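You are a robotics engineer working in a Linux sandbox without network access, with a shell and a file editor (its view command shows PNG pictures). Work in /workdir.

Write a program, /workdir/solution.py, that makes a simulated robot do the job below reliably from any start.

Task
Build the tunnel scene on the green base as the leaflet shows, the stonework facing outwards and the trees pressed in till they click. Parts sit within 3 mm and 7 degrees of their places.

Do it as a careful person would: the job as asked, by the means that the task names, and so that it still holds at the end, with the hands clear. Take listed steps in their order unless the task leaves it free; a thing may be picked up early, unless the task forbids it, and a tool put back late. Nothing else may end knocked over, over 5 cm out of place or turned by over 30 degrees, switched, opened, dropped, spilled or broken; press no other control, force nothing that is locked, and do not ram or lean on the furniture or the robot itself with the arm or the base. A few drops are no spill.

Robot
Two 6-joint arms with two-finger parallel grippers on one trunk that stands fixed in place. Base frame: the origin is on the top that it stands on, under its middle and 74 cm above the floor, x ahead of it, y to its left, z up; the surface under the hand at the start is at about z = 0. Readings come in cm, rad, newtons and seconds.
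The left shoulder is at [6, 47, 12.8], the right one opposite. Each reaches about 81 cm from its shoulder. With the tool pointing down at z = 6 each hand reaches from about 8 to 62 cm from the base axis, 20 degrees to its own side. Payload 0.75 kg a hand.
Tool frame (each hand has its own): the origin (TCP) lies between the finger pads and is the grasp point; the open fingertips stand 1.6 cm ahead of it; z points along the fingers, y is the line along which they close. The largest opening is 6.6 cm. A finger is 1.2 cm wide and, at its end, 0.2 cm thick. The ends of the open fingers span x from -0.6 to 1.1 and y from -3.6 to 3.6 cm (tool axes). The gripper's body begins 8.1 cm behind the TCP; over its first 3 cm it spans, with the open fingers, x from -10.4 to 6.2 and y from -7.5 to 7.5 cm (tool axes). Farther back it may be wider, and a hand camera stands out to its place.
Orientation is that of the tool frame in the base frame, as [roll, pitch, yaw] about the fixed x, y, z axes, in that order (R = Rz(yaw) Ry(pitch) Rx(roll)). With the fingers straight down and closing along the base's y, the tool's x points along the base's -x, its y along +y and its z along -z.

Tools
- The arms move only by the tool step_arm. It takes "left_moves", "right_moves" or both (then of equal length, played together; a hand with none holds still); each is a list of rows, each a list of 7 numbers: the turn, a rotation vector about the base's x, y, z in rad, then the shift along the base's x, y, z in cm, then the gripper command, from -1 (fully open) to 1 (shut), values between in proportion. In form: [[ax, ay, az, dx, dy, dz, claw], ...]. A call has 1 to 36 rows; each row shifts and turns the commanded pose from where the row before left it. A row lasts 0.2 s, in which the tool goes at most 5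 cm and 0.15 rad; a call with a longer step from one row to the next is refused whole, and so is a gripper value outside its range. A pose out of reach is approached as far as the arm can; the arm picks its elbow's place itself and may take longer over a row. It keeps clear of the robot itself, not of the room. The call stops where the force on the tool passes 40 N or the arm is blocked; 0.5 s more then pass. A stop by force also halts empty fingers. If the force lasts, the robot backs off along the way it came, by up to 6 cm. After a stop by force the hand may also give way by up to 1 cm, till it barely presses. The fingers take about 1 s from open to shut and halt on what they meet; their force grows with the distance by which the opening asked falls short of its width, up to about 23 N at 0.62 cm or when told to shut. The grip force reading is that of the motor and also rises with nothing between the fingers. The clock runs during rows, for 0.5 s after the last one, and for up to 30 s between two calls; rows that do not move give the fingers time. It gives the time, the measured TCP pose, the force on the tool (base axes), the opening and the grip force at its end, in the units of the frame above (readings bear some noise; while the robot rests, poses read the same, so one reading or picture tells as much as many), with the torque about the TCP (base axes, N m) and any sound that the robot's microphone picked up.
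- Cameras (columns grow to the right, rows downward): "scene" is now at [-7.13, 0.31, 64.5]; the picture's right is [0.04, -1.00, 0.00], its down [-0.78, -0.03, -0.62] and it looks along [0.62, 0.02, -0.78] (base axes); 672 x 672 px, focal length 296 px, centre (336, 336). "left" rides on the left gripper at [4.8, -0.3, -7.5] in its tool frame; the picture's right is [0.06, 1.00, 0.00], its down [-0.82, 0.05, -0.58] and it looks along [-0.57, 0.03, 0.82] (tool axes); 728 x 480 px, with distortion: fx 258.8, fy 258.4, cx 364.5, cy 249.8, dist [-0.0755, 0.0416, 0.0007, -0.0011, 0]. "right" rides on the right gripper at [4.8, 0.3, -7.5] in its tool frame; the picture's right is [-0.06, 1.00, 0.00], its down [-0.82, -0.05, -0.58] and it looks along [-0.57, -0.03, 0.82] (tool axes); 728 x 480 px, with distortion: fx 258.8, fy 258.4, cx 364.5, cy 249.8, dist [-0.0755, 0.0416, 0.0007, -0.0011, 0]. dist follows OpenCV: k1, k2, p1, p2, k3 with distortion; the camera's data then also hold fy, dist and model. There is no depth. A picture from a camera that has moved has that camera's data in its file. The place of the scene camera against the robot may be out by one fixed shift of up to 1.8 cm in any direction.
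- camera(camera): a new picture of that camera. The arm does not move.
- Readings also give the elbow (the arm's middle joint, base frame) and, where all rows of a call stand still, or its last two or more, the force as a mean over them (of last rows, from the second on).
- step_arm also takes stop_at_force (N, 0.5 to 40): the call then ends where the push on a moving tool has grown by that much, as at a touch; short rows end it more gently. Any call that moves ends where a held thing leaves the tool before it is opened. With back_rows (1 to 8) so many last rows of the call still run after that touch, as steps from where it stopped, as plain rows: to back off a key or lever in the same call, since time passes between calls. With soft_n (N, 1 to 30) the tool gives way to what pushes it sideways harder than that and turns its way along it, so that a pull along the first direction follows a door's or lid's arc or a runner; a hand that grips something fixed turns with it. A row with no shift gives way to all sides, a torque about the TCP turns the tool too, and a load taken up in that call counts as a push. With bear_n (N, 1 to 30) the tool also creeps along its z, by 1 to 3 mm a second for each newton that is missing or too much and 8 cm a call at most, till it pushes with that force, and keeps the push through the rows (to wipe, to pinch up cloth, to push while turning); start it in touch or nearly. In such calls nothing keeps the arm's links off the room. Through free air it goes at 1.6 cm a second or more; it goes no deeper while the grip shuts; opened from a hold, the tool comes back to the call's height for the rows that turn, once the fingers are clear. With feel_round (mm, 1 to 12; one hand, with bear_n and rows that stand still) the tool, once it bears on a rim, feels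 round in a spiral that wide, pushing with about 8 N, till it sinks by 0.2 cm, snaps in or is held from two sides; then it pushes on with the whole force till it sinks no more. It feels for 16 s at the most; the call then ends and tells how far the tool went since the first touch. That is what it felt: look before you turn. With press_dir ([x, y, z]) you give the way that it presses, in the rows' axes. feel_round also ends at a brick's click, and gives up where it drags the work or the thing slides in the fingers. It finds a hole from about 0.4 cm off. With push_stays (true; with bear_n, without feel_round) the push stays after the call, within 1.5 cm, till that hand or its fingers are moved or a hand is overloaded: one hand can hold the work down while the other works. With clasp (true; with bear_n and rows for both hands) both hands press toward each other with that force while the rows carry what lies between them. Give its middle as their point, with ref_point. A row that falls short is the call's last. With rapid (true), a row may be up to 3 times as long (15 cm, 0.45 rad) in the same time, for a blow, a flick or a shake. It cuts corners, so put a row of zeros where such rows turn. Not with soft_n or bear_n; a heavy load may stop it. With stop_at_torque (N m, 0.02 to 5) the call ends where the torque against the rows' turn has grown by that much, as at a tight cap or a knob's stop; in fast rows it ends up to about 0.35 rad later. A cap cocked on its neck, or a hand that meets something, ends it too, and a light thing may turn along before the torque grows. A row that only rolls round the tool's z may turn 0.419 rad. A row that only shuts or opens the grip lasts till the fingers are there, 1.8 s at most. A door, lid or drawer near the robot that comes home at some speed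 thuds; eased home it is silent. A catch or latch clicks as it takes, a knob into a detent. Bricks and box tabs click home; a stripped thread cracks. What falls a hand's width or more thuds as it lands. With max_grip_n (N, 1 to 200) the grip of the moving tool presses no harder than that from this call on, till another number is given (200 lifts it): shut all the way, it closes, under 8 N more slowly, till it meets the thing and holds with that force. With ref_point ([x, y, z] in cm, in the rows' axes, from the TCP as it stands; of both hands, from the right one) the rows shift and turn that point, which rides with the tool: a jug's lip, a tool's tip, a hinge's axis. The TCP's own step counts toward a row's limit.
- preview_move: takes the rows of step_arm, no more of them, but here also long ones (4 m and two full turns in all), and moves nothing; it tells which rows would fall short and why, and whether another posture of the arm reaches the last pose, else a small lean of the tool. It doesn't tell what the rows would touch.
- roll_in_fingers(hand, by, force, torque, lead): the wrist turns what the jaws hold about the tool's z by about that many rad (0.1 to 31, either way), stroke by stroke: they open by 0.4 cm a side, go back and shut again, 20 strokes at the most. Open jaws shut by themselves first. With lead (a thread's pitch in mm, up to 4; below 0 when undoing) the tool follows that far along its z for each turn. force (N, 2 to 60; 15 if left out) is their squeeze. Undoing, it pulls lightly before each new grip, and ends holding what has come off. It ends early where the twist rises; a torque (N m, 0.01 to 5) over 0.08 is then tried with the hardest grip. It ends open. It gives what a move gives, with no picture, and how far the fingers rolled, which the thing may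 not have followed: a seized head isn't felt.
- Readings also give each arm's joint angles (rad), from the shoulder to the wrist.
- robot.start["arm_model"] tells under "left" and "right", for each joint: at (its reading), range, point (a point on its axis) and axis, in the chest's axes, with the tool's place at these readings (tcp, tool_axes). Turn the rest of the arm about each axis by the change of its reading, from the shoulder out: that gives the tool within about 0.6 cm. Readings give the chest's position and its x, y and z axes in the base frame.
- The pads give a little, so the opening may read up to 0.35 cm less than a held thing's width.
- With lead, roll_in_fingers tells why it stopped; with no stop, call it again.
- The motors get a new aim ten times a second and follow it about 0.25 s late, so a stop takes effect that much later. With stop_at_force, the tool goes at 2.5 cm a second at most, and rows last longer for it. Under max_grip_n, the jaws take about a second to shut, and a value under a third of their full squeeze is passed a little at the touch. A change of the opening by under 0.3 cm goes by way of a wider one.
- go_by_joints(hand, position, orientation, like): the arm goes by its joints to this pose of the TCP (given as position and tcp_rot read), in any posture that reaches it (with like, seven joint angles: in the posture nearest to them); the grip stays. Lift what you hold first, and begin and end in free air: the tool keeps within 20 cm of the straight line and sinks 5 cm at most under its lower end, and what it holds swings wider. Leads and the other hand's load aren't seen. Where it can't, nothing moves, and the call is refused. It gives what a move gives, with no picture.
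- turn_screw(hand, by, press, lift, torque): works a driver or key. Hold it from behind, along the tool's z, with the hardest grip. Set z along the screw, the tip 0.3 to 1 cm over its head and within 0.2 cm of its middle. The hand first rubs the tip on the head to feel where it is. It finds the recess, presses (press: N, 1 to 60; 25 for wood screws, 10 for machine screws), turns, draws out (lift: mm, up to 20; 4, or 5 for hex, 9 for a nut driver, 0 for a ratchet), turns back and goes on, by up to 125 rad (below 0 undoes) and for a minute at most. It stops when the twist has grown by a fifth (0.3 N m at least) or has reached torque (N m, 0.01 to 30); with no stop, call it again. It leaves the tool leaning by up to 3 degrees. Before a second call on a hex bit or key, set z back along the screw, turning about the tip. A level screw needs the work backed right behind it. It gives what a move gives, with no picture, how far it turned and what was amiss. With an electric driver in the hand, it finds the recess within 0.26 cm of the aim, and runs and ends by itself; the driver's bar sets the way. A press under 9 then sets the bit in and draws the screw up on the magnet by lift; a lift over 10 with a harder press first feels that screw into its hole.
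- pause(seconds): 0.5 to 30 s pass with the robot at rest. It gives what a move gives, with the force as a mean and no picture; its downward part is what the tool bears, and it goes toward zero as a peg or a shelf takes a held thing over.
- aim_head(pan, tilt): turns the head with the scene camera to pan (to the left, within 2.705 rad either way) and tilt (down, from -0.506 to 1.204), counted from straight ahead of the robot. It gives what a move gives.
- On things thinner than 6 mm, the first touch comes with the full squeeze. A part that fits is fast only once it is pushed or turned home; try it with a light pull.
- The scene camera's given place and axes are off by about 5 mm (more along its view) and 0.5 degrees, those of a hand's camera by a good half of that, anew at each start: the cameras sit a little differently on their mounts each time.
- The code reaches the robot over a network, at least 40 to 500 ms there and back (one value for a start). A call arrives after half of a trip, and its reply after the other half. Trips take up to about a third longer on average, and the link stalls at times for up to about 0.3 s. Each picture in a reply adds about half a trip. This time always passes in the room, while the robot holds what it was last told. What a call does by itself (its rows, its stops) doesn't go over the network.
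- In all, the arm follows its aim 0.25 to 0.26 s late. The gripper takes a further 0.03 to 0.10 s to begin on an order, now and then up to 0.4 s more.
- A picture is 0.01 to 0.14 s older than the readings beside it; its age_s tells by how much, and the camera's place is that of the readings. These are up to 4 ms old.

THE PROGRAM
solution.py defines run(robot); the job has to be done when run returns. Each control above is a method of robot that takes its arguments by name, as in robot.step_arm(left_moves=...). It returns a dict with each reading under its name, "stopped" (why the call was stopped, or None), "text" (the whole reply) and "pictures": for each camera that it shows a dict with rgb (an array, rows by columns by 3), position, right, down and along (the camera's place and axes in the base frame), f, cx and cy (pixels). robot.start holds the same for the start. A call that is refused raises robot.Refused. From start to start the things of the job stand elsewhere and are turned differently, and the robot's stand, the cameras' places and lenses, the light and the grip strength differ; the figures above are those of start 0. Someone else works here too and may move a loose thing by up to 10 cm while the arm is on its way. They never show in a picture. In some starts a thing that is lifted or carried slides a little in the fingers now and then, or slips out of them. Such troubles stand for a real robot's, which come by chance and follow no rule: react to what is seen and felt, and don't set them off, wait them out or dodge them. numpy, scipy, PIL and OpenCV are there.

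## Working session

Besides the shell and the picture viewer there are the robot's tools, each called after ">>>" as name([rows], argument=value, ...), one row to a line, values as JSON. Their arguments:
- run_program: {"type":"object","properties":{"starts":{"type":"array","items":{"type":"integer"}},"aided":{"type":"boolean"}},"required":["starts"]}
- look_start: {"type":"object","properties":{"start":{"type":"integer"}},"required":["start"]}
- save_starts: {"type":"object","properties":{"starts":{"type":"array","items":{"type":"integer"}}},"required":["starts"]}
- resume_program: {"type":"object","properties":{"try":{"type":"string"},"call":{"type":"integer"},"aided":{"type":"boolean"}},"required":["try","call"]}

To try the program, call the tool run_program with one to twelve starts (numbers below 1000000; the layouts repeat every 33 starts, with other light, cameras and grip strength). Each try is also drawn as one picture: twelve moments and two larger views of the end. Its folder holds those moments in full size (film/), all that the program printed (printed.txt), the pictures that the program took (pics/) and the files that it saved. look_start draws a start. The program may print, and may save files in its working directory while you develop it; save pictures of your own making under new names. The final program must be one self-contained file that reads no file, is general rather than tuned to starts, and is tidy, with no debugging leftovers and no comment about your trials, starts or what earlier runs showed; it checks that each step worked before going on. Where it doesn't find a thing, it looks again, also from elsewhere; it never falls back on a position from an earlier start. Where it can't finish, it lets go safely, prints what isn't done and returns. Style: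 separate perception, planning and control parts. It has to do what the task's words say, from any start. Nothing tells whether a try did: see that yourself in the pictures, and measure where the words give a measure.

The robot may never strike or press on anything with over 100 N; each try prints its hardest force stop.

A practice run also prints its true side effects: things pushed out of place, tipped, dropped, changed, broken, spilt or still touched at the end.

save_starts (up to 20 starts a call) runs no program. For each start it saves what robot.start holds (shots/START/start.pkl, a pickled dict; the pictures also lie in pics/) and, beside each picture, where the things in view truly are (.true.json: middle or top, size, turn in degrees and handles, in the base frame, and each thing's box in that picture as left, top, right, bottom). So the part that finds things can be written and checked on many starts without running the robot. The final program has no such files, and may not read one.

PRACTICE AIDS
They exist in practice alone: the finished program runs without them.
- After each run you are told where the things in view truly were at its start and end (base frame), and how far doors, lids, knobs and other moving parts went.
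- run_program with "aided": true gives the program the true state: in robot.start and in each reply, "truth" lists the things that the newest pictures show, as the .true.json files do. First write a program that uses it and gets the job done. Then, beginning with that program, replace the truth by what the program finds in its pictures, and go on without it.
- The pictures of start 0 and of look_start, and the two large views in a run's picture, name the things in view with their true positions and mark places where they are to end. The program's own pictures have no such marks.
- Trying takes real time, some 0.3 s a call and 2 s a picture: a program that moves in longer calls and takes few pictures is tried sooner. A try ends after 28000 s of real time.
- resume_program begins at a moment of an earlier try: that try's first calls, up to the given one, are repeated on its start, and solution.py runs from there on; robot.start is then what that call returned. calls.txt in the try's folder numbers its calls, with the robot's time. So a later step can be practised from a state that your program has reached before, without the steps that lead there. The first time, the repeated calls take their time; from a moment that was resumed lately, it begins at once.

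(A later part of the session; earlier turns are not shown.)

View /workdir/v/a.png

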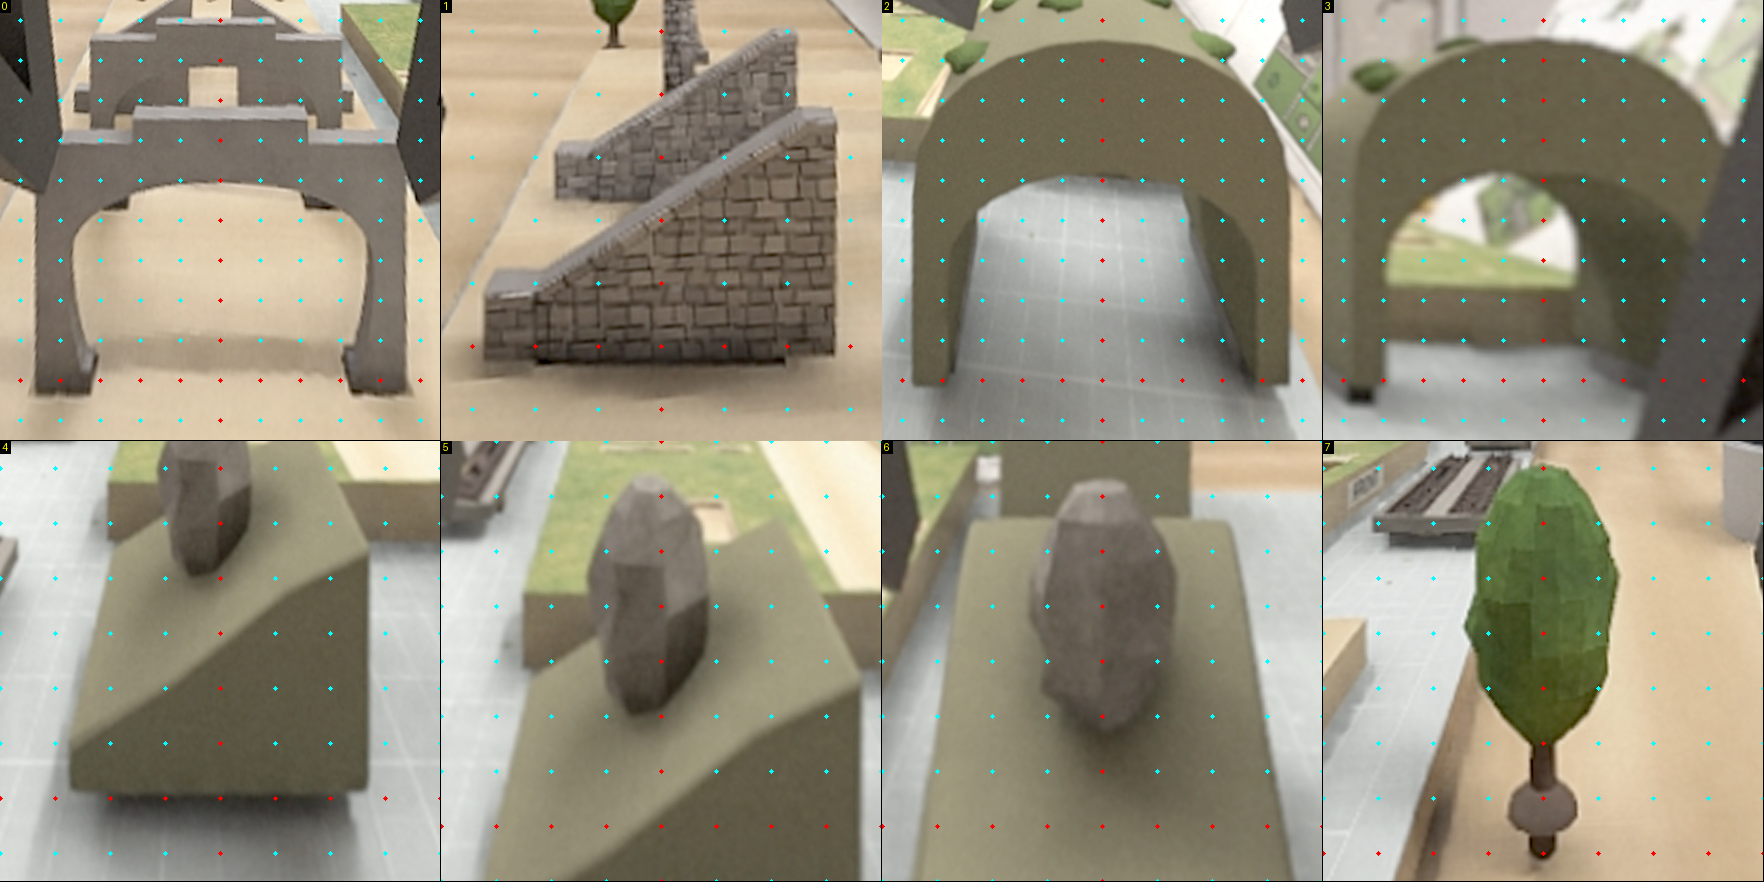

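```bash
cd /workdir && ls -la . src dev runs && cat src/a_geometry.py
```

```text
.:
total 48
drwxr-xr-x  9 agent agent 4096 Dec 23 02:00 .
drwxr-xr-x 22 root  root  4096 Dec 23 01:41 ..
drwxr-xr-x  2 agent agent 4096 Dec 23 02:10 dev
drwxr-xr-x  2 agent agent 4096 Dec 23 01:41 pics
drwxr-xr-x 11 agent agent 4096 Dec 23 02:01 runs
drwxr-xr-x 42 agent agent 4096 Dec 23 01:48 shots
-rw-r--r--  1 agent agent 6265 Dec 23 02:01 solution.py
drwxr-xr-x  2 agent agent 4096 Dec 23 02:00 src
drwxr-xr-x  3 agent agent 4096 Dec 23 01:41 start0
drwxr-xr-x  2 agent agent 4096 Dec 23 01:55 v

dev:
total 84
drwxr-xr-x 2 agent agent 4096 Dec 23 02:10 .
drwxr-xr-x 9 agent agent 4096 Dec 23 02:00 ..
-rw-r--r-- 1 agent agent 1821 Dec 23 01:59 an_motor.py
-rw-r--r-- 1 agent agent 1892 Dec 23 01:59 an_motor2.py
-rw-r--r-- 1 agent agent  830 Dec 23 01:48 e1.py
-rw-r--r-- 1 agent agent 2087 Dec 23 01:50 e2.py
-rw-r--r-- 1 agent agent 1668 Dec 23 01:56 e3.py
-rw-r--r-- 1 agent agent 1993 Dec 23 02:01 e4.py
-rw-r--r-- 1 agent agent 4477 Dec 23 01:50 exlib.py
-rw-r--r-- 1 agent agent 2958 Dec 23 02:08 kcal.py
-rw-r--r-- 1 agent agent  736 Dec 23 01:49 kin.py
-rw-r--r-- 1 agent agent  589 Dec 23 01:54 load.py
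-rw-r--r-- 1 agent agent 1970 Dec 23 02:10 models0.py
-rw-r--r-- 1 agent agent  871 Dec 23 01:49 mont.py
-rw-r--r-- 1 agent agent 6567 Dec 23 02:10 off.py
-rw-r--r-- 1 agent agent  789 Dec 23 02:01 t1.py
-rw-r--r-- 1 agent agent 1045 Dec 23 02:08 t2.py
-rw-r--r-- 1 agent agent  954 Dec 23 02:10 t3.py
-rw-r--r-- 1 agent agent 1380 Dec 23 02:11 t4.py

runs:
total 44
drwxr-xr-x 11 agent agent 4096 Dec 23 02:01 .
drwxr-xr-x  9 agent agent 4096 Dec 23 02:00 ..
drwxr-xr-x  4 agent agent 4096 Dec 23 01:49 003_start4
drwxr-xr-x  4 agent agent 4096 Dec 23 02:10 004_start4
drwxr-xr-x  4 agent agent 4096 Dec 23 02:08 005_start23
drwxr-xr-x  4 agent agent 4096 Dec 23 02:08 005_start7
drwxr-xr-x  4 agent agent 4096 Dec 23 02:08 005_start9
drwxr-xr-x  4 agent agent 4096 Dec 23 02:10 006_start1
drwxr-xr-x  4 agent agent 4096 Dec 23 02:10 006_start18
drwxr-xr-x  4 agent agent 4096 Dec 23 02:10 006_start21
drwxr-xr-x  4 agent agent 4096 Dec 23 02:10 006_start28

src:
total 16
drwxr-xr-x 2 agent agent 4096 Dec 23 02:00 .
drwxr-xr-x 9 agent agent 4096 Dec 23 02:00 ..
-rw-r--r-- 1 agent agent 7759 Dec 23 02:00 a_geometry.py
"""Builds the short tunnel scene with two arms.

Units are cm and rad. A pose is a 4 x 4 matrix. The file has six parts: geometry, the kit as
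the leaflet shows it, the robot's body, perception, planning, and control with the job itself.
"""
import os

os.environ.setdefault("OPENBLAS_NUM_THREADS", "1")

import cv2
import numpy as np
from scipy.spatial import ConvexHull
from scipy.spatial.transform import Rotation

cv2.setNumThreads(1)

# ======================================================================================
# Geometry
# ======================================================================================

X, Y, Z = np.eye(3)
DEG = np.pi / 180


def unit(v):
    return v / np.maximum(np.linalg.norm(v, axis=-1, keepdims=True), 1e-12)


def turn(rotvec):
    return cv2.Rodrigues(np.asarray(rotvec, float))[0]


def rotvec(matrix):
    return Rotation.from_matrix(matrix).as_rotvec()


def pose(position=(0, 0, 0), rotation=None):
    T = np.eye(4)
    T[:3, 3] = position
    if rotation is not None:
        T[:3, :3] = rotation
    return T


def flat_pose(x, y, z=0.0, yaw=0.0):
    return pose((x, y, z), turn(yaw * Z))


def inverse(T):
    return pose(-T[:3, :3].T @ T[:3, 3], T[:3, :3].T)


def apply(T, points):
    return np.asarray(points) @ T[:3, :3].T + T[:3, 3]


def shifted(T, shift):
    return pose(T[:3, 3] + shift, T[:3, :3])


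def nudged(T, step):
    """T shifted by step[:3] and turned about its own origin by step[3:], both in outer axes."""
    return pose(T[:3, 3] + step[:3], turn(step[3:]) @ T[:3, :3])


def gap(A, B):
    """The step that nudges pose B onto pose A."""
    return np.concatenate([A[:3, 3] - B[:3, 3], rotvec(A[:3, :3] @ B[:3, :3].T)])


def skew(v):
    return np.array([[0, -v[2], v[1]], [v[2], 0, -v[0]], [-v[1], v[0], 0]])


def box(x, y, z):
    """Corners of a box; each side is (low, high), or a half width about zero."""
    x, y, z = ((-s, s) if np.isscalar(s) else s for s in (x, y, z))
    return np.array([(a, b, c) for a in x for b in y for c in z], float)


def prism(outline, axis, half):
    """Corners of a flat outline drawn out both ways along an axis."""
    return np.vstack([np.insert(np.array(outline, float), axis, s, axis=1) for s in (-half, half)])


def lathe(profile, centre=(0, 0), sides=12):
    """Corners of a round body with the given (radius, height) rings."""
    angles = np.arange(sides) * 2 * np.pi / sides
    return np.array([(centre[0] + r * np.cos(a), centre[1] + r * np.sin(a), z)
                     for r, z in profile for a in angles])


def rectangle(x, y, half_x, half_y, z=0.0):
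    return np.array([(x + a * half_x, y + b * half_y, z) for a, b in ((-1, -1), (1, -1), (1, 1), (-1, 1))])


class Shape:
    """A rigid body made of convex pieces, each (material, corners).

    Marks are level outlines on its top, each (material around, material within, corners).
    """

    def __init__(self, pieces, marks=(), spacing=0.25):
        self.materials = np.array([material for material, _ in pieces])
        self.corners = np.vstack([corners for _, corners in pieces])
        hulls = [ConvexHull(corners) for _, corners in pieces]
        planes = [np.unique(hull.equations.round(6), axis=0) for hull in hulls]
        self.planes = np.vstack(planes).astype(np.float32)
        self.first_plane = np.cumsum([0] + [len(p) for p in planes[:-1]])
        self.low, self.high = self.corners.min(0), self.corners.max(0)
        self.middle = (self.low + self.high) / 2
        self.radius = np.linalg.norm(self.corners - self.middle, axis=1).max()
        self._sample_edges(pieces, hulls, marks, spacing)

    def _sample_edges(self, pieces, hulls, marks, spacing):
        """Spreads points along all edges, each with its direction, faces and materials."""
        edges, first = [], 0
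        for (material, corners), hull in zip(pieces, hulls):
            for face, neighbours in enumerate(hull.neighbors):
                for k, other in enumerate(neighbours):
                    left, right = hull.equations[face, :3], hull.equations[other, :3]
                    if other > face and left @ right < 0.9995:
                        a, b = np.delete(hull.simplices[face], k)
                        if np.cross(left, right) @ (corners[b] - corners[a]) < 0:
                            a, b = b, a
                        edges.append((first + a, first + b, left, right, material, -1))
            first += len(corners)
        for around, within, corners in marks:
            edges += [(first + (k + 1) % len(corners), first + k, Z, Z, around, within) for k in range(len(corners))]
            first += len(corners)
        nodes = np.vstack([self.corners] + [corners for _, _, corners in marks])
        a, b, left, right, material, beyond = (np.array(column) for column in zip(*edges))
        lengths = np.linalg.norm(nodes[b] - nodes[a], axis=1)
        counts = np.maximum(1, np.round(lengths / spacing)).astype(int)
        edge = np.repeat(np.arange(len(edges)), counts)
        along = np.concatenate([(np.arange(n) + 0.5) / n for n in counts])
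        points = nodes[a[edge]] + along[:, None] * (nodes[b] - nodes[a])[edge]
        tangents = unit(nodes[b] - nodes[a])[edge]
        left, right = left[edge], right[edge]
        # An edge where one piece merely runs on into the next is no edge of the whole.
        past_left = points + 0.04 * np.cross(tangents, left) - 0.012 * left
        past_right = points - 0.04 * np.cross(tangents, right) - 0.012 * right
        outward = points + 0.01 * unit(left + right)
        own = np.searchsorted(np.cumsum([len(corners) for _, corners in pieces]), a[edge], side="right")
        others = np.arange(len(pieces)) != own[:, None]
        buried = [((self.piece_distances(p) < 0) & others).any(1) for p in (past_left, past_right, outward)]
        keep = (beyond[edge] >= 0) | ~np.any(buried, axis=0)
        self.points, self.tangents, self.left, self.right = points[keep], tangents[keep], left[keep], right[keep]
        self.material, self.beyond = material[edge][keep], beyond[edge][keep]
        self.lengths = (lengths / counts)[edge][keep]
        self.dev = (a[edge][keep], b[edge][keep], along[keep])  # DEV

    def piece_distances(self, points):
        heights = np.asarray(points, np.float32) @ self.planes[:, :3].T + self.planes[:, 3]
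        return np.maximum.reduceat(heights, self.first_plane, axis=-1)

    def distance(self, points):
        """Signed distance of points from the surface; near corners it errs on the low side."""
        return self.piece_distances(points).min(-1)

    def cast(self, eye, rays):
        """For rays from one point: the multiple of each at which it enters (inf: never), and the material."""
        reach, material = np.full(len(rays), np.inf), np.full(len(rays), -1)
        with np.errstate(divide="ignore", invalid="ignore"):
            ends = np.stack([(self.low - eye) / rays, (self.high - eye) / rays])
            near = np.flatnonzero(np.maximum(ends.min(0).max(1), 0) <= ends.max(0).min(1))
            height = (self.planes[:, :3] @ eye + self.planes[:, 3]).astype(np.float32)[:, None]
            for start in range(0, len(near), 2000):
                chosen = near[start:start + 2000]
                climb = self.planes[:, :3] @ rays[chosen].T.astype(np.float32)
                crossing = -height / climb
                enter = np.maximum.reduceat(np.where(climb < 0, crossing, 0), self.first_plane)
                leave = np.minimum.reduceat(np.where(climb >= 0, crossing, np.inf), self.first_plane)
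                enter[~(enter < leave)] = np.inf
                reach[chosen], material[chosen] = enter.min(0), self.materials[enter.argmin(0)]
        return reach, np.where(np.isfinite(reach), material, -1)
```

```bash
cd /workdir && cat dev/exlib.py dev/load.py dev/mont.py dev/off.py dev/models0.py dev/kcal.py
```

```text
import numpy as np, pickle, time, os
from scipy.spatial.transform import Rotation as Rot
DOWN = np.diag([-1.0, 1.0, -1.0])
def Rz(d): return Rot.from_euler('z', d, degrees=True).as_matrix()
def Ry(d): return Rot.from_euler('y', d, degrees=True).as_matrix()
def Rx(d): return Rot.from_euler('x', d, degrees=True).as_matrix()
class Ex:
    def __init__(s, robot):
        s.r = robot; s.last = robot.start; s.grip = {'left': -1, 'right': -1}; s.log = []
        s.note('start', {}, robot.start)
    def note(s, name, kw, rep):
        d = {k: v for k, v in rep.items() if k != 'pictures'}
        d['pictures'] = {c: {a: b for a, b in p.items() if a != 'rgb'} for c, p in rep.get('pictures', {}).items()}
        s.log.append((name, kw, d))
    def call(s, name, **kw):
        t = time.time()
        rep = getattr(s.r, name)(**kw)
        s.note(name, kw, rep); s.log[-1][2]['wall'] = time.time() - t
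        if 'left_position' in rep: s.last = rep
        return rep
    def save(s): pickle.dump(s.log, open('log.pkl', 'wb'))
    def pose(s, h):
        return np.array(s.last[h + '_position']), Rot.from_euler('xyz', s.last[h + '_tcp_rot']).as_matrix()
    def rel(s, h, dp, w=(0, 0, 0), step=4.0, extra=0, **kw):
        dp = np.array(dp, float); w = np.array(w, float)
        n = int(max(1, np.ceil(np.linalg.norm(dp) / step), np.ceil(np.linalg.norm(w) / 0.14)))
        rows = [list(w / n) + list(dp / n) + [s.grip[h]]] * n + [[0] * 6 + [s.grip[h]]] * extra
        return s.call('step_arm', **{h + '_moves': rows}, **kw)
    def go(s, h, p, R=None, **kw):
        p0, R0 = s.pose(h)
        w = np.zeros(3) if R is None else Rot.from_matrix(R @ R0.T).as_rotvec()
        rep = s.rel(h, np.array(p) - p0, w, **kw)
        p1, R1 = s.pose(h)
        print('go', h, np.round(p, 2), '->', p1, 'rot err', None if R is None else np.round(np.degrees(Rot.from_matrix(R1 @ R.T).as_rotvec()), 2), rep['stopped'], list(rep['pictures']), round(s.log[-1][2]['wall'], 2))
        return rep
    def cam(s, c): return s.call('camera', camera=c)

def rz(a): c,s=np.cos(a),np.sin(a); return np.array([[c,-s,0],[s,c,0],[0,0,1.]])
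def ry(a): c,s=np.cos(a),np.sin(a); return np.array([[c,0,s],[0,1.,0],[-s,0,c]])
SH = {'left': np.array([6, 47, 12.8]), 'right': np.array([6, -47, 12.8])}
UP = np.hypot(5.955, 30.005); UPA = np.arctan2(5.955, 30.005); FORE = 30.0; HAND = 19.976
LO = np.array([-3.05, -1.81, 0.26, -3.05, -1.83, -3.05]); HI = np.array([3.05, 1.22, 3.1, 3.05, 2.19, 3.05])
def q6(h, q):
    q = np.array(q)[[0, 1, 3, 4, 5, 6]]
    return q * ([-1, 1, 1, -1, 1, -1] if h == 'left' else 1)
def fk(h, q):
    A = rz(q[0]) @ ry(q[1]); el = SH[h] + A @ [5.955, 0, 30.005]
    B = A @ ry(q[2]); w = el + B[:, 2] * FORE
    R = B @ rz(q[3]) @ ry(q[4]) @ rz(q[5])
    return w + R[:, 2] * HAND, R
def ik(h, p, R):
    w = np.array(p) - R[:, 2] * HAND - SH[h]
    q0 = np.arctan2(w[1], w[0]); r = np.hypot(w[0], w[1]); d = np.linalg.norm(w)
    c = (d * d - UP * UP - FORE * FORE) / (2 * UP * FORE)
    if abs(c) > 1: return None
    b = np.arccos(c); q2 = b + UPA
    q1 = np.arctan2(r, w[2]) - np.arctan2(FORE * np.sin(b), UP + FORE * np.cos(b)) - UPA
    M = (rz(q0) @ ry(q1 + q2)).T @ R
    q = np.array([q0, q1, q2, np.arctan2(M[1, 2], M[0, 2]), np.arccos(np.clip(M[2, 2], -1, 1)), np.arctan2(M[2, 1], -M[2, 0])])
    return q if (q > LO).all() and (q < HI).all() else None
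def goj(e, h, p, R, zsafe=20):
    """up, joint-space across, down"""
    p = np.array(p, float)
    q1 = ik(h, p, R); qb = ik(h, [p[0], p[1], max(p[2], zsafe)], R)
    if q1 is None or qb is None or q1[4] < 0.25 or qb[4] < 0.25 or abs(q1[3]) > 1.5: print('unreachable', h, p); return False
    p0, R0 = e.pose(h)
    if p0[2] < zsafe: e.rel(h, [0, 0, zsafe - p0[2]])
    qa = q6(h, e.last[h + '_joint angles'])
    n = 1
    while True:
        P = [fk(h, qa + (qb - qa) * t) for t in np.linspace(0, 1, n + 1)]
        rows = [list(Rot.from_matrix(b[1] @ a[1].T).as_rotvec()) + list(b[0] - a[0]) + [e.grip[h]] for a, b in zip(P, P[1:])]
        A = np.array(rows)
        if np.linalg.norm(A[:, :3], axis=1).max() < 0.145 and np.linalg.norm(A[:, 3:6], axis=1).max() < 4.8: break
        n += 1
    for i in range(0, n, 36): e.call('step_arm', **{h + '_moves': rows[i:i + 36]})
    e.go(h, p, R, extra=2)
    return True
def view(e, h, tgt, az, tilt, d, tag=''):
    R = Rz(az) @ Ry(-tilt) @ DOWN
    if goj(e, h, np.array(tgt) - R[:, 2] * d, R, 16):
        e.cam(h); e.log[-1][2]['tag'] = (tag, az, tilt)
import pickle, glob, json, numpy as np
from PIL import Image
def load(run):
    L=pickle.load(open(f'{run}/log.pkl','rb'))
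    files=sorted(glob.glob(f'{run}/pics/*.png'),key=lambda f:int(f.split('/')[-1].split('_')[0]))[3:]
    out=[];last=None;i=0
    for n,k,d in L:
        if 'left_position' in d: last=d
        if n=='camera':
            c=k['camera']; f=files[i]; i+=1; assert c in f
            out.append(dict(file=f,cam=c,pic=d['pictures'][c],state=last,tag=d.get('tag'),truth=d.get('truth')))
    return L,out
def rgb(s): return np.array(Image.open(s['file']).convert('RGB'))
import sys
from PIL import Image, ImageDraw
def mont(files, out, cols=2, scale=1.0, rot=False, crop=None, labels=None):
    ims=[]
    for i,f in enumerate(files):
        im=Image.open(f).convert('RGB') if isinstance(f,str) else Image.fromarray(f).convert('RGB')
        if crop: im=im.crop(crop)
        if rot: im=im.rotate(180)
        if scale!=1: im=im.resize((int(im.width*scale),int(im.height*scale)),Image.LANCZOS)
        lab = labels[i] if labels else (f.split('/')[-1] if isinstance(f,str) else str(i))
        d=ImageDraw.Draw(im); d.rectangle((0,0,6*len(lab)+4,12),fill=(0,0,0)); d.text((2,0),lab,fill=(255,255,0))
        ims.append(im)
    w=max(i.width for i in ims); h=max(i.height for i in ims)
    rows=(len(ims)+cols-1)//cols
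    W=Image.new('RGB',(w*cols,h*rows))
    for i,im in enumerate(ims): W.paste(im,((i%cols)*w,(i//cols)*h))
    W.save(out)
"""offline tools: camera, gradient edge fit with shape parameters"""
import sys; sys.path[:0]=['/workdir/dev','/workdir/src']
from a_geometry import *
from load import *; from mont import mont
np.set_printoptions(precision=3,suppress=True,linewidth=190)
class Cam:
    def __init__(s,pic,img):
        s.f=np.array([pic['f'],pic.get('fy',pic['f'])]); s.c=np.array([pic['cx'],pic['cy']])-PIXOFF; s.d=np.array(pic.get('dist',np.zeros(5)),float)
        U,_,V=np.linalg.svd(np.c_[pic['right'],pic['down'],pic['along']])
        s.T=pose(pic['position'],U@V); s.img=img
        s.g=cv2.GaussianBlur(np.log(img.astype(np.float32)+25),(0,0),0.6)
        s.lin=cv2.GaussianBlur(img.astype(np.float32),(0,0),0.6)
    def proj(s,P):
        z=np.maximum(P[:,2],1e-3); x=P[:,0]/z; y=P[:,1]/z; r=x*x+y*y; k1,k2,p1,p2,k3=s.d
        g=1+r*(k1+r*(k2+r*k3))
        return np.c_[x*g+2*p1*x*y+p2*(r+2*x*x), y*g+p1*(r+2*y*y)+2*p2*x*y]*s.f+s.c
    def rays(s,uv):
        K=np.array([[s.f[0],0,s.c[0]],[0,s.f[1],s.c[1]],[0,0,1]])
        p=cv2.undistortPointsIter(np.array(uv,float).reshape(-1,1,2),K,s.d,None,None,(3,30,1e-8)).reshape(-1,2)
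        return np.c_[p,np.ones(len(p))]
PIXOFF=0.5
def visible(cam,T,sh,others=(),crease=0.8):
    eye=inverse(T)[:3,3]; v=eye-sh.points
    a=(v*sh.left).sum(1)>0; b=(v*sh.right).sum(1)>0
    m=(a!=b)|(a&b&(((sh.left*sh.right).sum(1)<crease)|(sh.beyond>=0)))
    P=apply(T,sh.points); uv=cam.proj(P); H,W=cam.img.shape[:2]
    m&=(P[:,2]>1)&(uv[:,0]>4)&(uv[:,0]<W-5)&(uv[:,1]>4)&(uv[:,1]<H-5)
    i=np.flatnonzero(m)
    t,_=sh.cast(eye,-v[i]); i=i[(1-np.minimum(t,1))*np.linalg.norm(v[i],axis=1)<0.05]
    for To,so in others:
        Ti=inverse(To); t,_=so.cast(Ti[:3,3],P[i]@Ti[:3,:3].T); i=i[t>0.99]
    if getattr(cam,'mask',None) is not None:
        i=i[~cam.mask[uv[i,1].astype(int),uv[i,0].astype(int)]]
    return i
def search(cam,T,sh,i,R,chroma=3.0):
    P=apply(T,sh.points[i]); uv=cam.proj(P); t=unit(cam.proj(P+0.01*sh.tangents[i]@T[:3,:3].T)-uv); n=np.c_[-t[:,1],t[:,0]]
    st=0.5 if R<=6 else 1.0
    d=np.arange(-R-st,R+st+1e-6,st); pr=0
    for k in (-1.5,0,1.5):
        q=(uv[:,None]+d[None,:,None]*n[:,None]+k*t[:,None]).astype(np.float32)
        pr=pr+cv2.remap(cam.lin,q[...,0],q[...,1],cv2.INTER_LINEAR,borderMode=cv2.BORDER_REPLICATE)/3
    g=(pr[:,2:]-pr[:,:-2])/(2*st); col=pr[:,1:-1]+15
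    lum=g.mean(2)/(pr.mean((1,2))[:,None]+15); ch=g/col; ch=ch-ch.mean(2,keepdims=True)
    mag=np.sqrt(lum**2+chroma**2*(ch**2).sum(2)*(1 if R>3 else 0.15))
    mark=sh.beyond[i]>=0
    rg=np.maximum((0.65*g[...,0]+0.35*g[...,2]-g[...,1])/(pr.mean((1,2))[:,None]+15),0)*3
    if R<=2: rg=np.where(rg>0.02,mag,0)
    mag[mark]=rg[mark]
    d=d[1:-1]; k=(mag*np.exp(-0.5*(d/(0.7*R))**2)*np.c_[np.zeros(len(i)),(mag[:,1:-1]>=mag[:,2:])&(mag[:,1:-1]>=mag[:,:-2]),np.zeros(len(i))]).argmax(1)
    ok=k>0; k=np.clip(k,1,len(d)-2); r=np.arange(len(i)); a,b,c=mag[r,k-1],mag[r,k],mag[r,k+1]
    off=d[k]+st*np.clip(0.5*(a-c)/np.minimum(a-2*b+c,-1e-9),-1,1)
    w=np.clip((b-0.015)/0.06,0,1)*ok*np.minimum(1,sh.lengths[i]/0.2)
    return uv+off[:,None]*n,n,w
def jpose(cam,T,pts,n):
    uv=cam.proj(apply(T,pts)); J=np.zeros((len(pts),6))
    for k in range(6):
        e=np.zeros(6); e[k]=1e-5; J[:,k]=((cam.proj(apply(nudged(T,e),pts))-uv)*n).sum(1)/1e-5
    return uv,J
def fitpose(cam,T,sh,Rs=(20,12,8,5,3,2),others=()):
    for R in Rs:
        i=visible(cam,T,sh,others)
        if len(i)<8: return T,0,0
        q,n,w=search(cam,T,sh,i,R)
        for it in range(4):
            uv,J=jpose(cam,T,sh.points[i],n); r=((q-uv)*n).sum(1); ww=w/(1+(r/(R*(0.6,0.4,0.3,0.25)[it]))**2)**2
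            T=nudged(T,np.linalg.solve(J.T@(J*ww[:,None])+np.diag([1]*3+[100]*3)*R*R,J.T@(ww*r)))
    return T,(w*(abs(r)<1)).sum()/len(i),len(i)
def draw(cam,items,scale=1,crop=None):
    im=cam.img; o=np.zeros(2)
    if crop is not None: 
        im=np.array(Image.fromarray(im).crop(crop)); o=np.array(crop[:2])
    im=cv2.resize(im,None,fx=scale,fy=scale,interpolation=cv2.INTER_CUBIC)
    for T,sh in items:
        i=visible(cam,T,sh,[(a,b) for a,b in items if b is not sh or a is not T])
        for u in (cam.proj(apply(T,sh.points[i]))-o+0.5)*scale-0.5: cv2.circle(im,tuple(np.round(u*16).astype(int)),12,(255,0,255),-1,cv2.LINE_AA,4)
    return im
def darkmask(img):
    m=(cv2.GaussianBlur(img,(0,0),1).max(2)<70).astype(np.uint8); m=cv2.morphologyEx(m,cv2.MORPH_OPEN,np.ones((7,7)))
    m[:185]=0
    n,l,st,_=cv2.connectedComponentsWithStats(m); m=np.isin(l,[k for k in range(1,n) if st[k,4]>8000])
    return cv2.dilate(m.astype(np.uint8),np.ones((11,11)))>0
def ortho(cam,T,ext,res=40,z=0):
    xs=np.arange(ext[0],ext[1],1/res); ys=np.arange(ext[3],ext[2],-1/res); G=np.stack(np.meshgrid(xs,ys),-1)
    uv=cam.proj(apply(T,np.c_[G.reshape(-1,2),np.full(G.size//2,z)])).reshape(G.shape).astype(np.float32)
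    return cv2.remap(cam.img,uv[...,0],uv[...,1],cv2.INTER_CUBIC)
def nodes(m): return np.vstack([c for _,c in m[0]]+[c for _,_,c in m[1]])
def bundle(build,par,free,views,Rs=(4,3,2,2),spacing=0.15,prior=0.3,verbose=True):
    """views: list of [cam,T,others]; fits T's and the free parameters"""
    par=dict(par); p0=dict(par); K=len(free)
    for R in Rs:
        sh=Shape(*build(par),spacing=spacing); a,b,t=sh.dev
        def pts(p): N=nodes(build(p)); return N[a]+t[:,None]*(N[b]-N[a])
        M=[]
        for cam,T,oth in views:
            i=visible(cam,T,sh,oth); M.append((i,)+search(cam,T,sh,i,R))
        for it in range(3):
            P=pts(par); D=[pts({**par,k:par[k]+1e-4}) for k in free]
            n_=K+6*len(views); H=np.zeros((n_,n_)); g=np.zeros(n_); rr=[]
            for v,((cam,T,oth),(i,q,n,w)) in enumerate(zip(views,M)):
                uv,J=jpose(cam,T,P[i],n); r=((q-uv)*n).sum(1); ww=w/(1+(r/(R*0.35))**2)**2
                J=np.c_[np.array([((cam.proj(apply(T,d[i]))-uv)*n).sum(1)/1e-4 for d in D]).reshape(K,len(i)).T,J]
                ix=np.r_[np.arange(K),K+6*v+np.arange(6)]
                H[np.ix_(ix,ix)]+=J.T@(J*ww[:,None]); g[ix]+=J.T@(ww*r); H[ix[K:],ix[K:]]+=np.array([1]*3+[100]*3)*R; rr.append(np.median(abs(r[w>0.3])))
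            H[range(K),range(K)]+=1/prior**2; g[:K]+=np.array([p0[k]-par[k] for k in free])/prior**2
            x=np.linalg.solve(H,g)
            for k,dx in zip(free,x): par[k]+=dx
            for v in range(len(views)): views[v][1]=nudged(views[v][1],x[K+6*v:K+6*v+6])
    sd=np.sqrt(np.diag(np.linalg.inv(H)))
    if verbose: print(' '.join(f'{k}={par[k]:.3f}({s:.3f})' for k,s in zip(free,sd))); print('median resid',np.round(rr,2))
    return par
from off import *
def circle(x,y,r,n=16,z=0): return lathe([(r,z)],(x,y),n)
def base(p):
    m=[rectangle(0,0,p['bedx'],p['bedy']),rectangle(p['hx'],p['hy'],p['hw'],p['hd'])]
    for s in (-1,1):
        m+=[rectangle(0,s*p['hilly'],p['hillw'],p['hilld']),rectangle(0,s*p['sly'],p['slw'],p['sld'])]
        for u in (-1,1): m+=[rectangle(u*p['px'],s*p['py'],p['pw'],p['pd']),rectangle(u*p['wx'],s*p['wy'],p['ww'],p['wd'])]
    m+=[circle(p[f't{k}x'],p[f't{k}y'],p['tr']) for k in range(3)]
    return [(0,box(p['W'],p['D'],(-p['H'],0)))],[(1,0,c) for c in m]+[(1,0,rectangle(0,0,p['W'],p['D'])[::-1])]
pb=dict(W=15.1,D=11,H=2.2,bedx=14.9,bedy=2.75,hx=10.3,hy=-6,hw=1.6,hd=1.2,hilly=4.2,hillw=2.2,hilld=0.55,sly=7.6,slw=2.2,sld=2.0,px=3.3,py=4.0,pw=0.45,pd=0.75,wx=3.3,wy=7.55,ww=0.45,wd=2.0,t0x=-10.5,t0y=-7,t1x=-11.5,t1y=7.5,t2x=12,t2y=7.8,tr=0.45)
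pb.update(H=2.0,bedy=2.7,hx=10.5,hy=-6.2,hw=1.7,hd=1.3,hilly=4.25,hilld=0.6,sly=7.7,px=3.4,pw=0.425,pd=0.8,wx=3.4,wy=7.58,ww=0.425,tr=0.43)
import copy
def only(sh,k):
    mk=copy.copy(sh)
    for a in 'points tangents left right material beyond lengths'.split(): setattr(mk,a,getattr(sh,a)[k])
    return mk
def getviews(run,pred=lambda s:True):
    L,S=load(run); C=pickle.load(open(run+'/cams2.pkl','rb')); out=[]
    for k,s in enumerate(S):
        if k in C and pred(s):
            cam=Cam(s['pic'],rgb(s)); cam.mask=darkmask(cam.img); cam.T=C[k]; cam.s=s; cam.M=C[s['cam']]; cam.g=None; out.append(cam)
    return L[0][2]['truth'],out
def board(p):
    z0=-p['top']
    pcs=[(0,box((p['mx0'],p['mx1']),(p['my0'],p['my1']),(z0,p['mz']))),(0,box((p['rx0'],p['rx1']),(p['ry0'],p['ry1']),(p['mz'],p['rz'])))]
    Lf=pose((p['lx'],p['ly'],p['lz']),turn(X*p['la']))
    pcs.append((0,apply(Lf,box(p['lw'],(0,p['lh']),(-0.3,0)))))
    b=base(pb)
    return b[0]+pcs,b[1]
pbo=dict(top=3.3,mx0=-32.5,mx1=32.5,my0=-18.6,my1=11.4,mz=-2.2,rx0=-32,rx1=-16.5,ry0=-15,ry1=11,rz=-0.8,lx=0,ly=15.4,lz=-3.0,la=0.87,lw=21,lh=29.7)
from models0 import *
from exlib import fk, ik, q6, SH, rz, ry, Rot
import exlib; exlib.LO[:]=-9; exlib.HI[:]=9
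from scipy.optimize import least_squares
def qread(h,d): return ik(h,np.array(d[h+'_position']),Rot.from_euler('xyz',d[h+'_tcp_rot']).as_matrix())
def frames(h,q):
    A0=rz(q[0]);A=A0@ry(q[1]); el=SH[h]+A@[5.955,0,30.005]; B=A@ry(q[2]); w=el+B[:,2]*30; C=B@rz(q[3]); D=C@ry(q[4]); R=D@rz(q[5])
    return np.array([SH[h],SH[h],el,w,w,w]),np.array([Z,A0[:,1],A0[:,1],B[:,2],C[:,1],D[:,2]]),pose(w+R[:,2]*19.976,R)
def grav(h,q):
    P,A,T=frames(h,q)
    masses=[((P[1]+P[2])/2,0.8,2),((P[2]+P[3])/2,0.75,3),(apply(T,[-1.0,0,-11.5]),0.85,6)]
    t=np.zeros(6)
    for c,m,n in masses: t[:n]+=(np.cross(c-P[:n],-Z*m*9.81)*A[:n]).sum(1)/100
    return t
def data(run,h):
    L,S=load(run); C=pickle.load(open(run+'/cams.pkl','rb')); D=[]
    # direction of last motion per joint
    play={}; s=np.zeros(6); qp=None
    for n,k,d in L:
        if h+'_position' in d:
            q=qread(h,d)
            if q is None: continue
            if qp is not None: s=np.clip(s+(q-qp)/0.005,-1,1)
            qp=q; play[id(d)]=s
    for k,(T,_,n) in C.items():
        s=S[k]
        if s['cam']!=h: continue
        q=qread(h,s['state']); cam=Cam(s['pic'],np.zeros((4,4,3),np.uint8))
        D.append(dict(k=k,q=q,T=T,M=inverse(frames(h,q)[2])@cam.T,g=grav(h,q),s=play[id(s['state'])]))
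    return D
GROUPS=dict(off=(6,0.05),cam=(6,[.3]*3+[.01]*3),base=(6,[.2]*3+[.005]*3),flex=(6,0.01),play=(6,0.01),gsign=(6,0.01),scale=(6,0.02),length=(3,0.2),sin=(6,0.01),cos=(6,0.01))
def model(h,d,x):
    g=lambda k:x.get(k,np.zeros(GROUPS[k][0]))
    q=d['q']+g('off')+g('flex')*d['g']+g('play')*d['s']+g('gsign')*np.tanh(d['g']/0.05)+g('scale')*(d['q']-[0,0.3,1,0,1.6,0])+g('sin')*np.sin(2*d['q'])+g('cos')*np.cos(2*d['q'])
    P,A,T=frames(h,q); l=g('length'); T=shifted(T,l[0]*unit(P[2]-P[1])+l[1]*A[3]+l[2]*A[5])
    B=nudged(pose(SH[h]),g('base'))@pose(-SH[h])
    return B@T@nudged(d['M'],g('cam'))
def fit(h,D,names):
    ix=np.cumsum([0]+[GROUPS[k][0] for k in names]); sd=np.concatenate([np.ones(GROUPS[k][0])*GROUPS[k][1] for k in names])
    un=lambda v:{k:(v*sd)[ix[i]:ix[i+1]] for i,k in enumerate(names)}
    def res(v): x=un(v); return np.array([gap(d['T']@inverse(d['M']),model(h,d,x)@inverse(d['M'])) for d in D])
    r=least_squares(lambda v:np.r_[(res(v)/([.05]*3+[.002]*3)).ravel(),v],np.zeros(ix[-1]),loss='soft_l1',f_scale=3)
    return un(r.x),res(r.x)
if __name__=='__main__':
  for run in sys.argv[1:]:
    for h in ('left','right'):
        D=data(run,h); print(run,h)
        for names in (['off','cam'],['off','cam','base','flex'],['off','cam','base','flex','play','gsign'],list(GROUPS)):
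            x,r=fit(h,D,names); print('  ',len(names),'rms',np.sqrt((r**2).mean(0))*[10,10,10,57,57,57])
            if len(names)==6:
                for k in x: print('       ',k,(x[k]*([10]*3+[1000]*3 if k in('cam','base') else 1000)).round(1))
```

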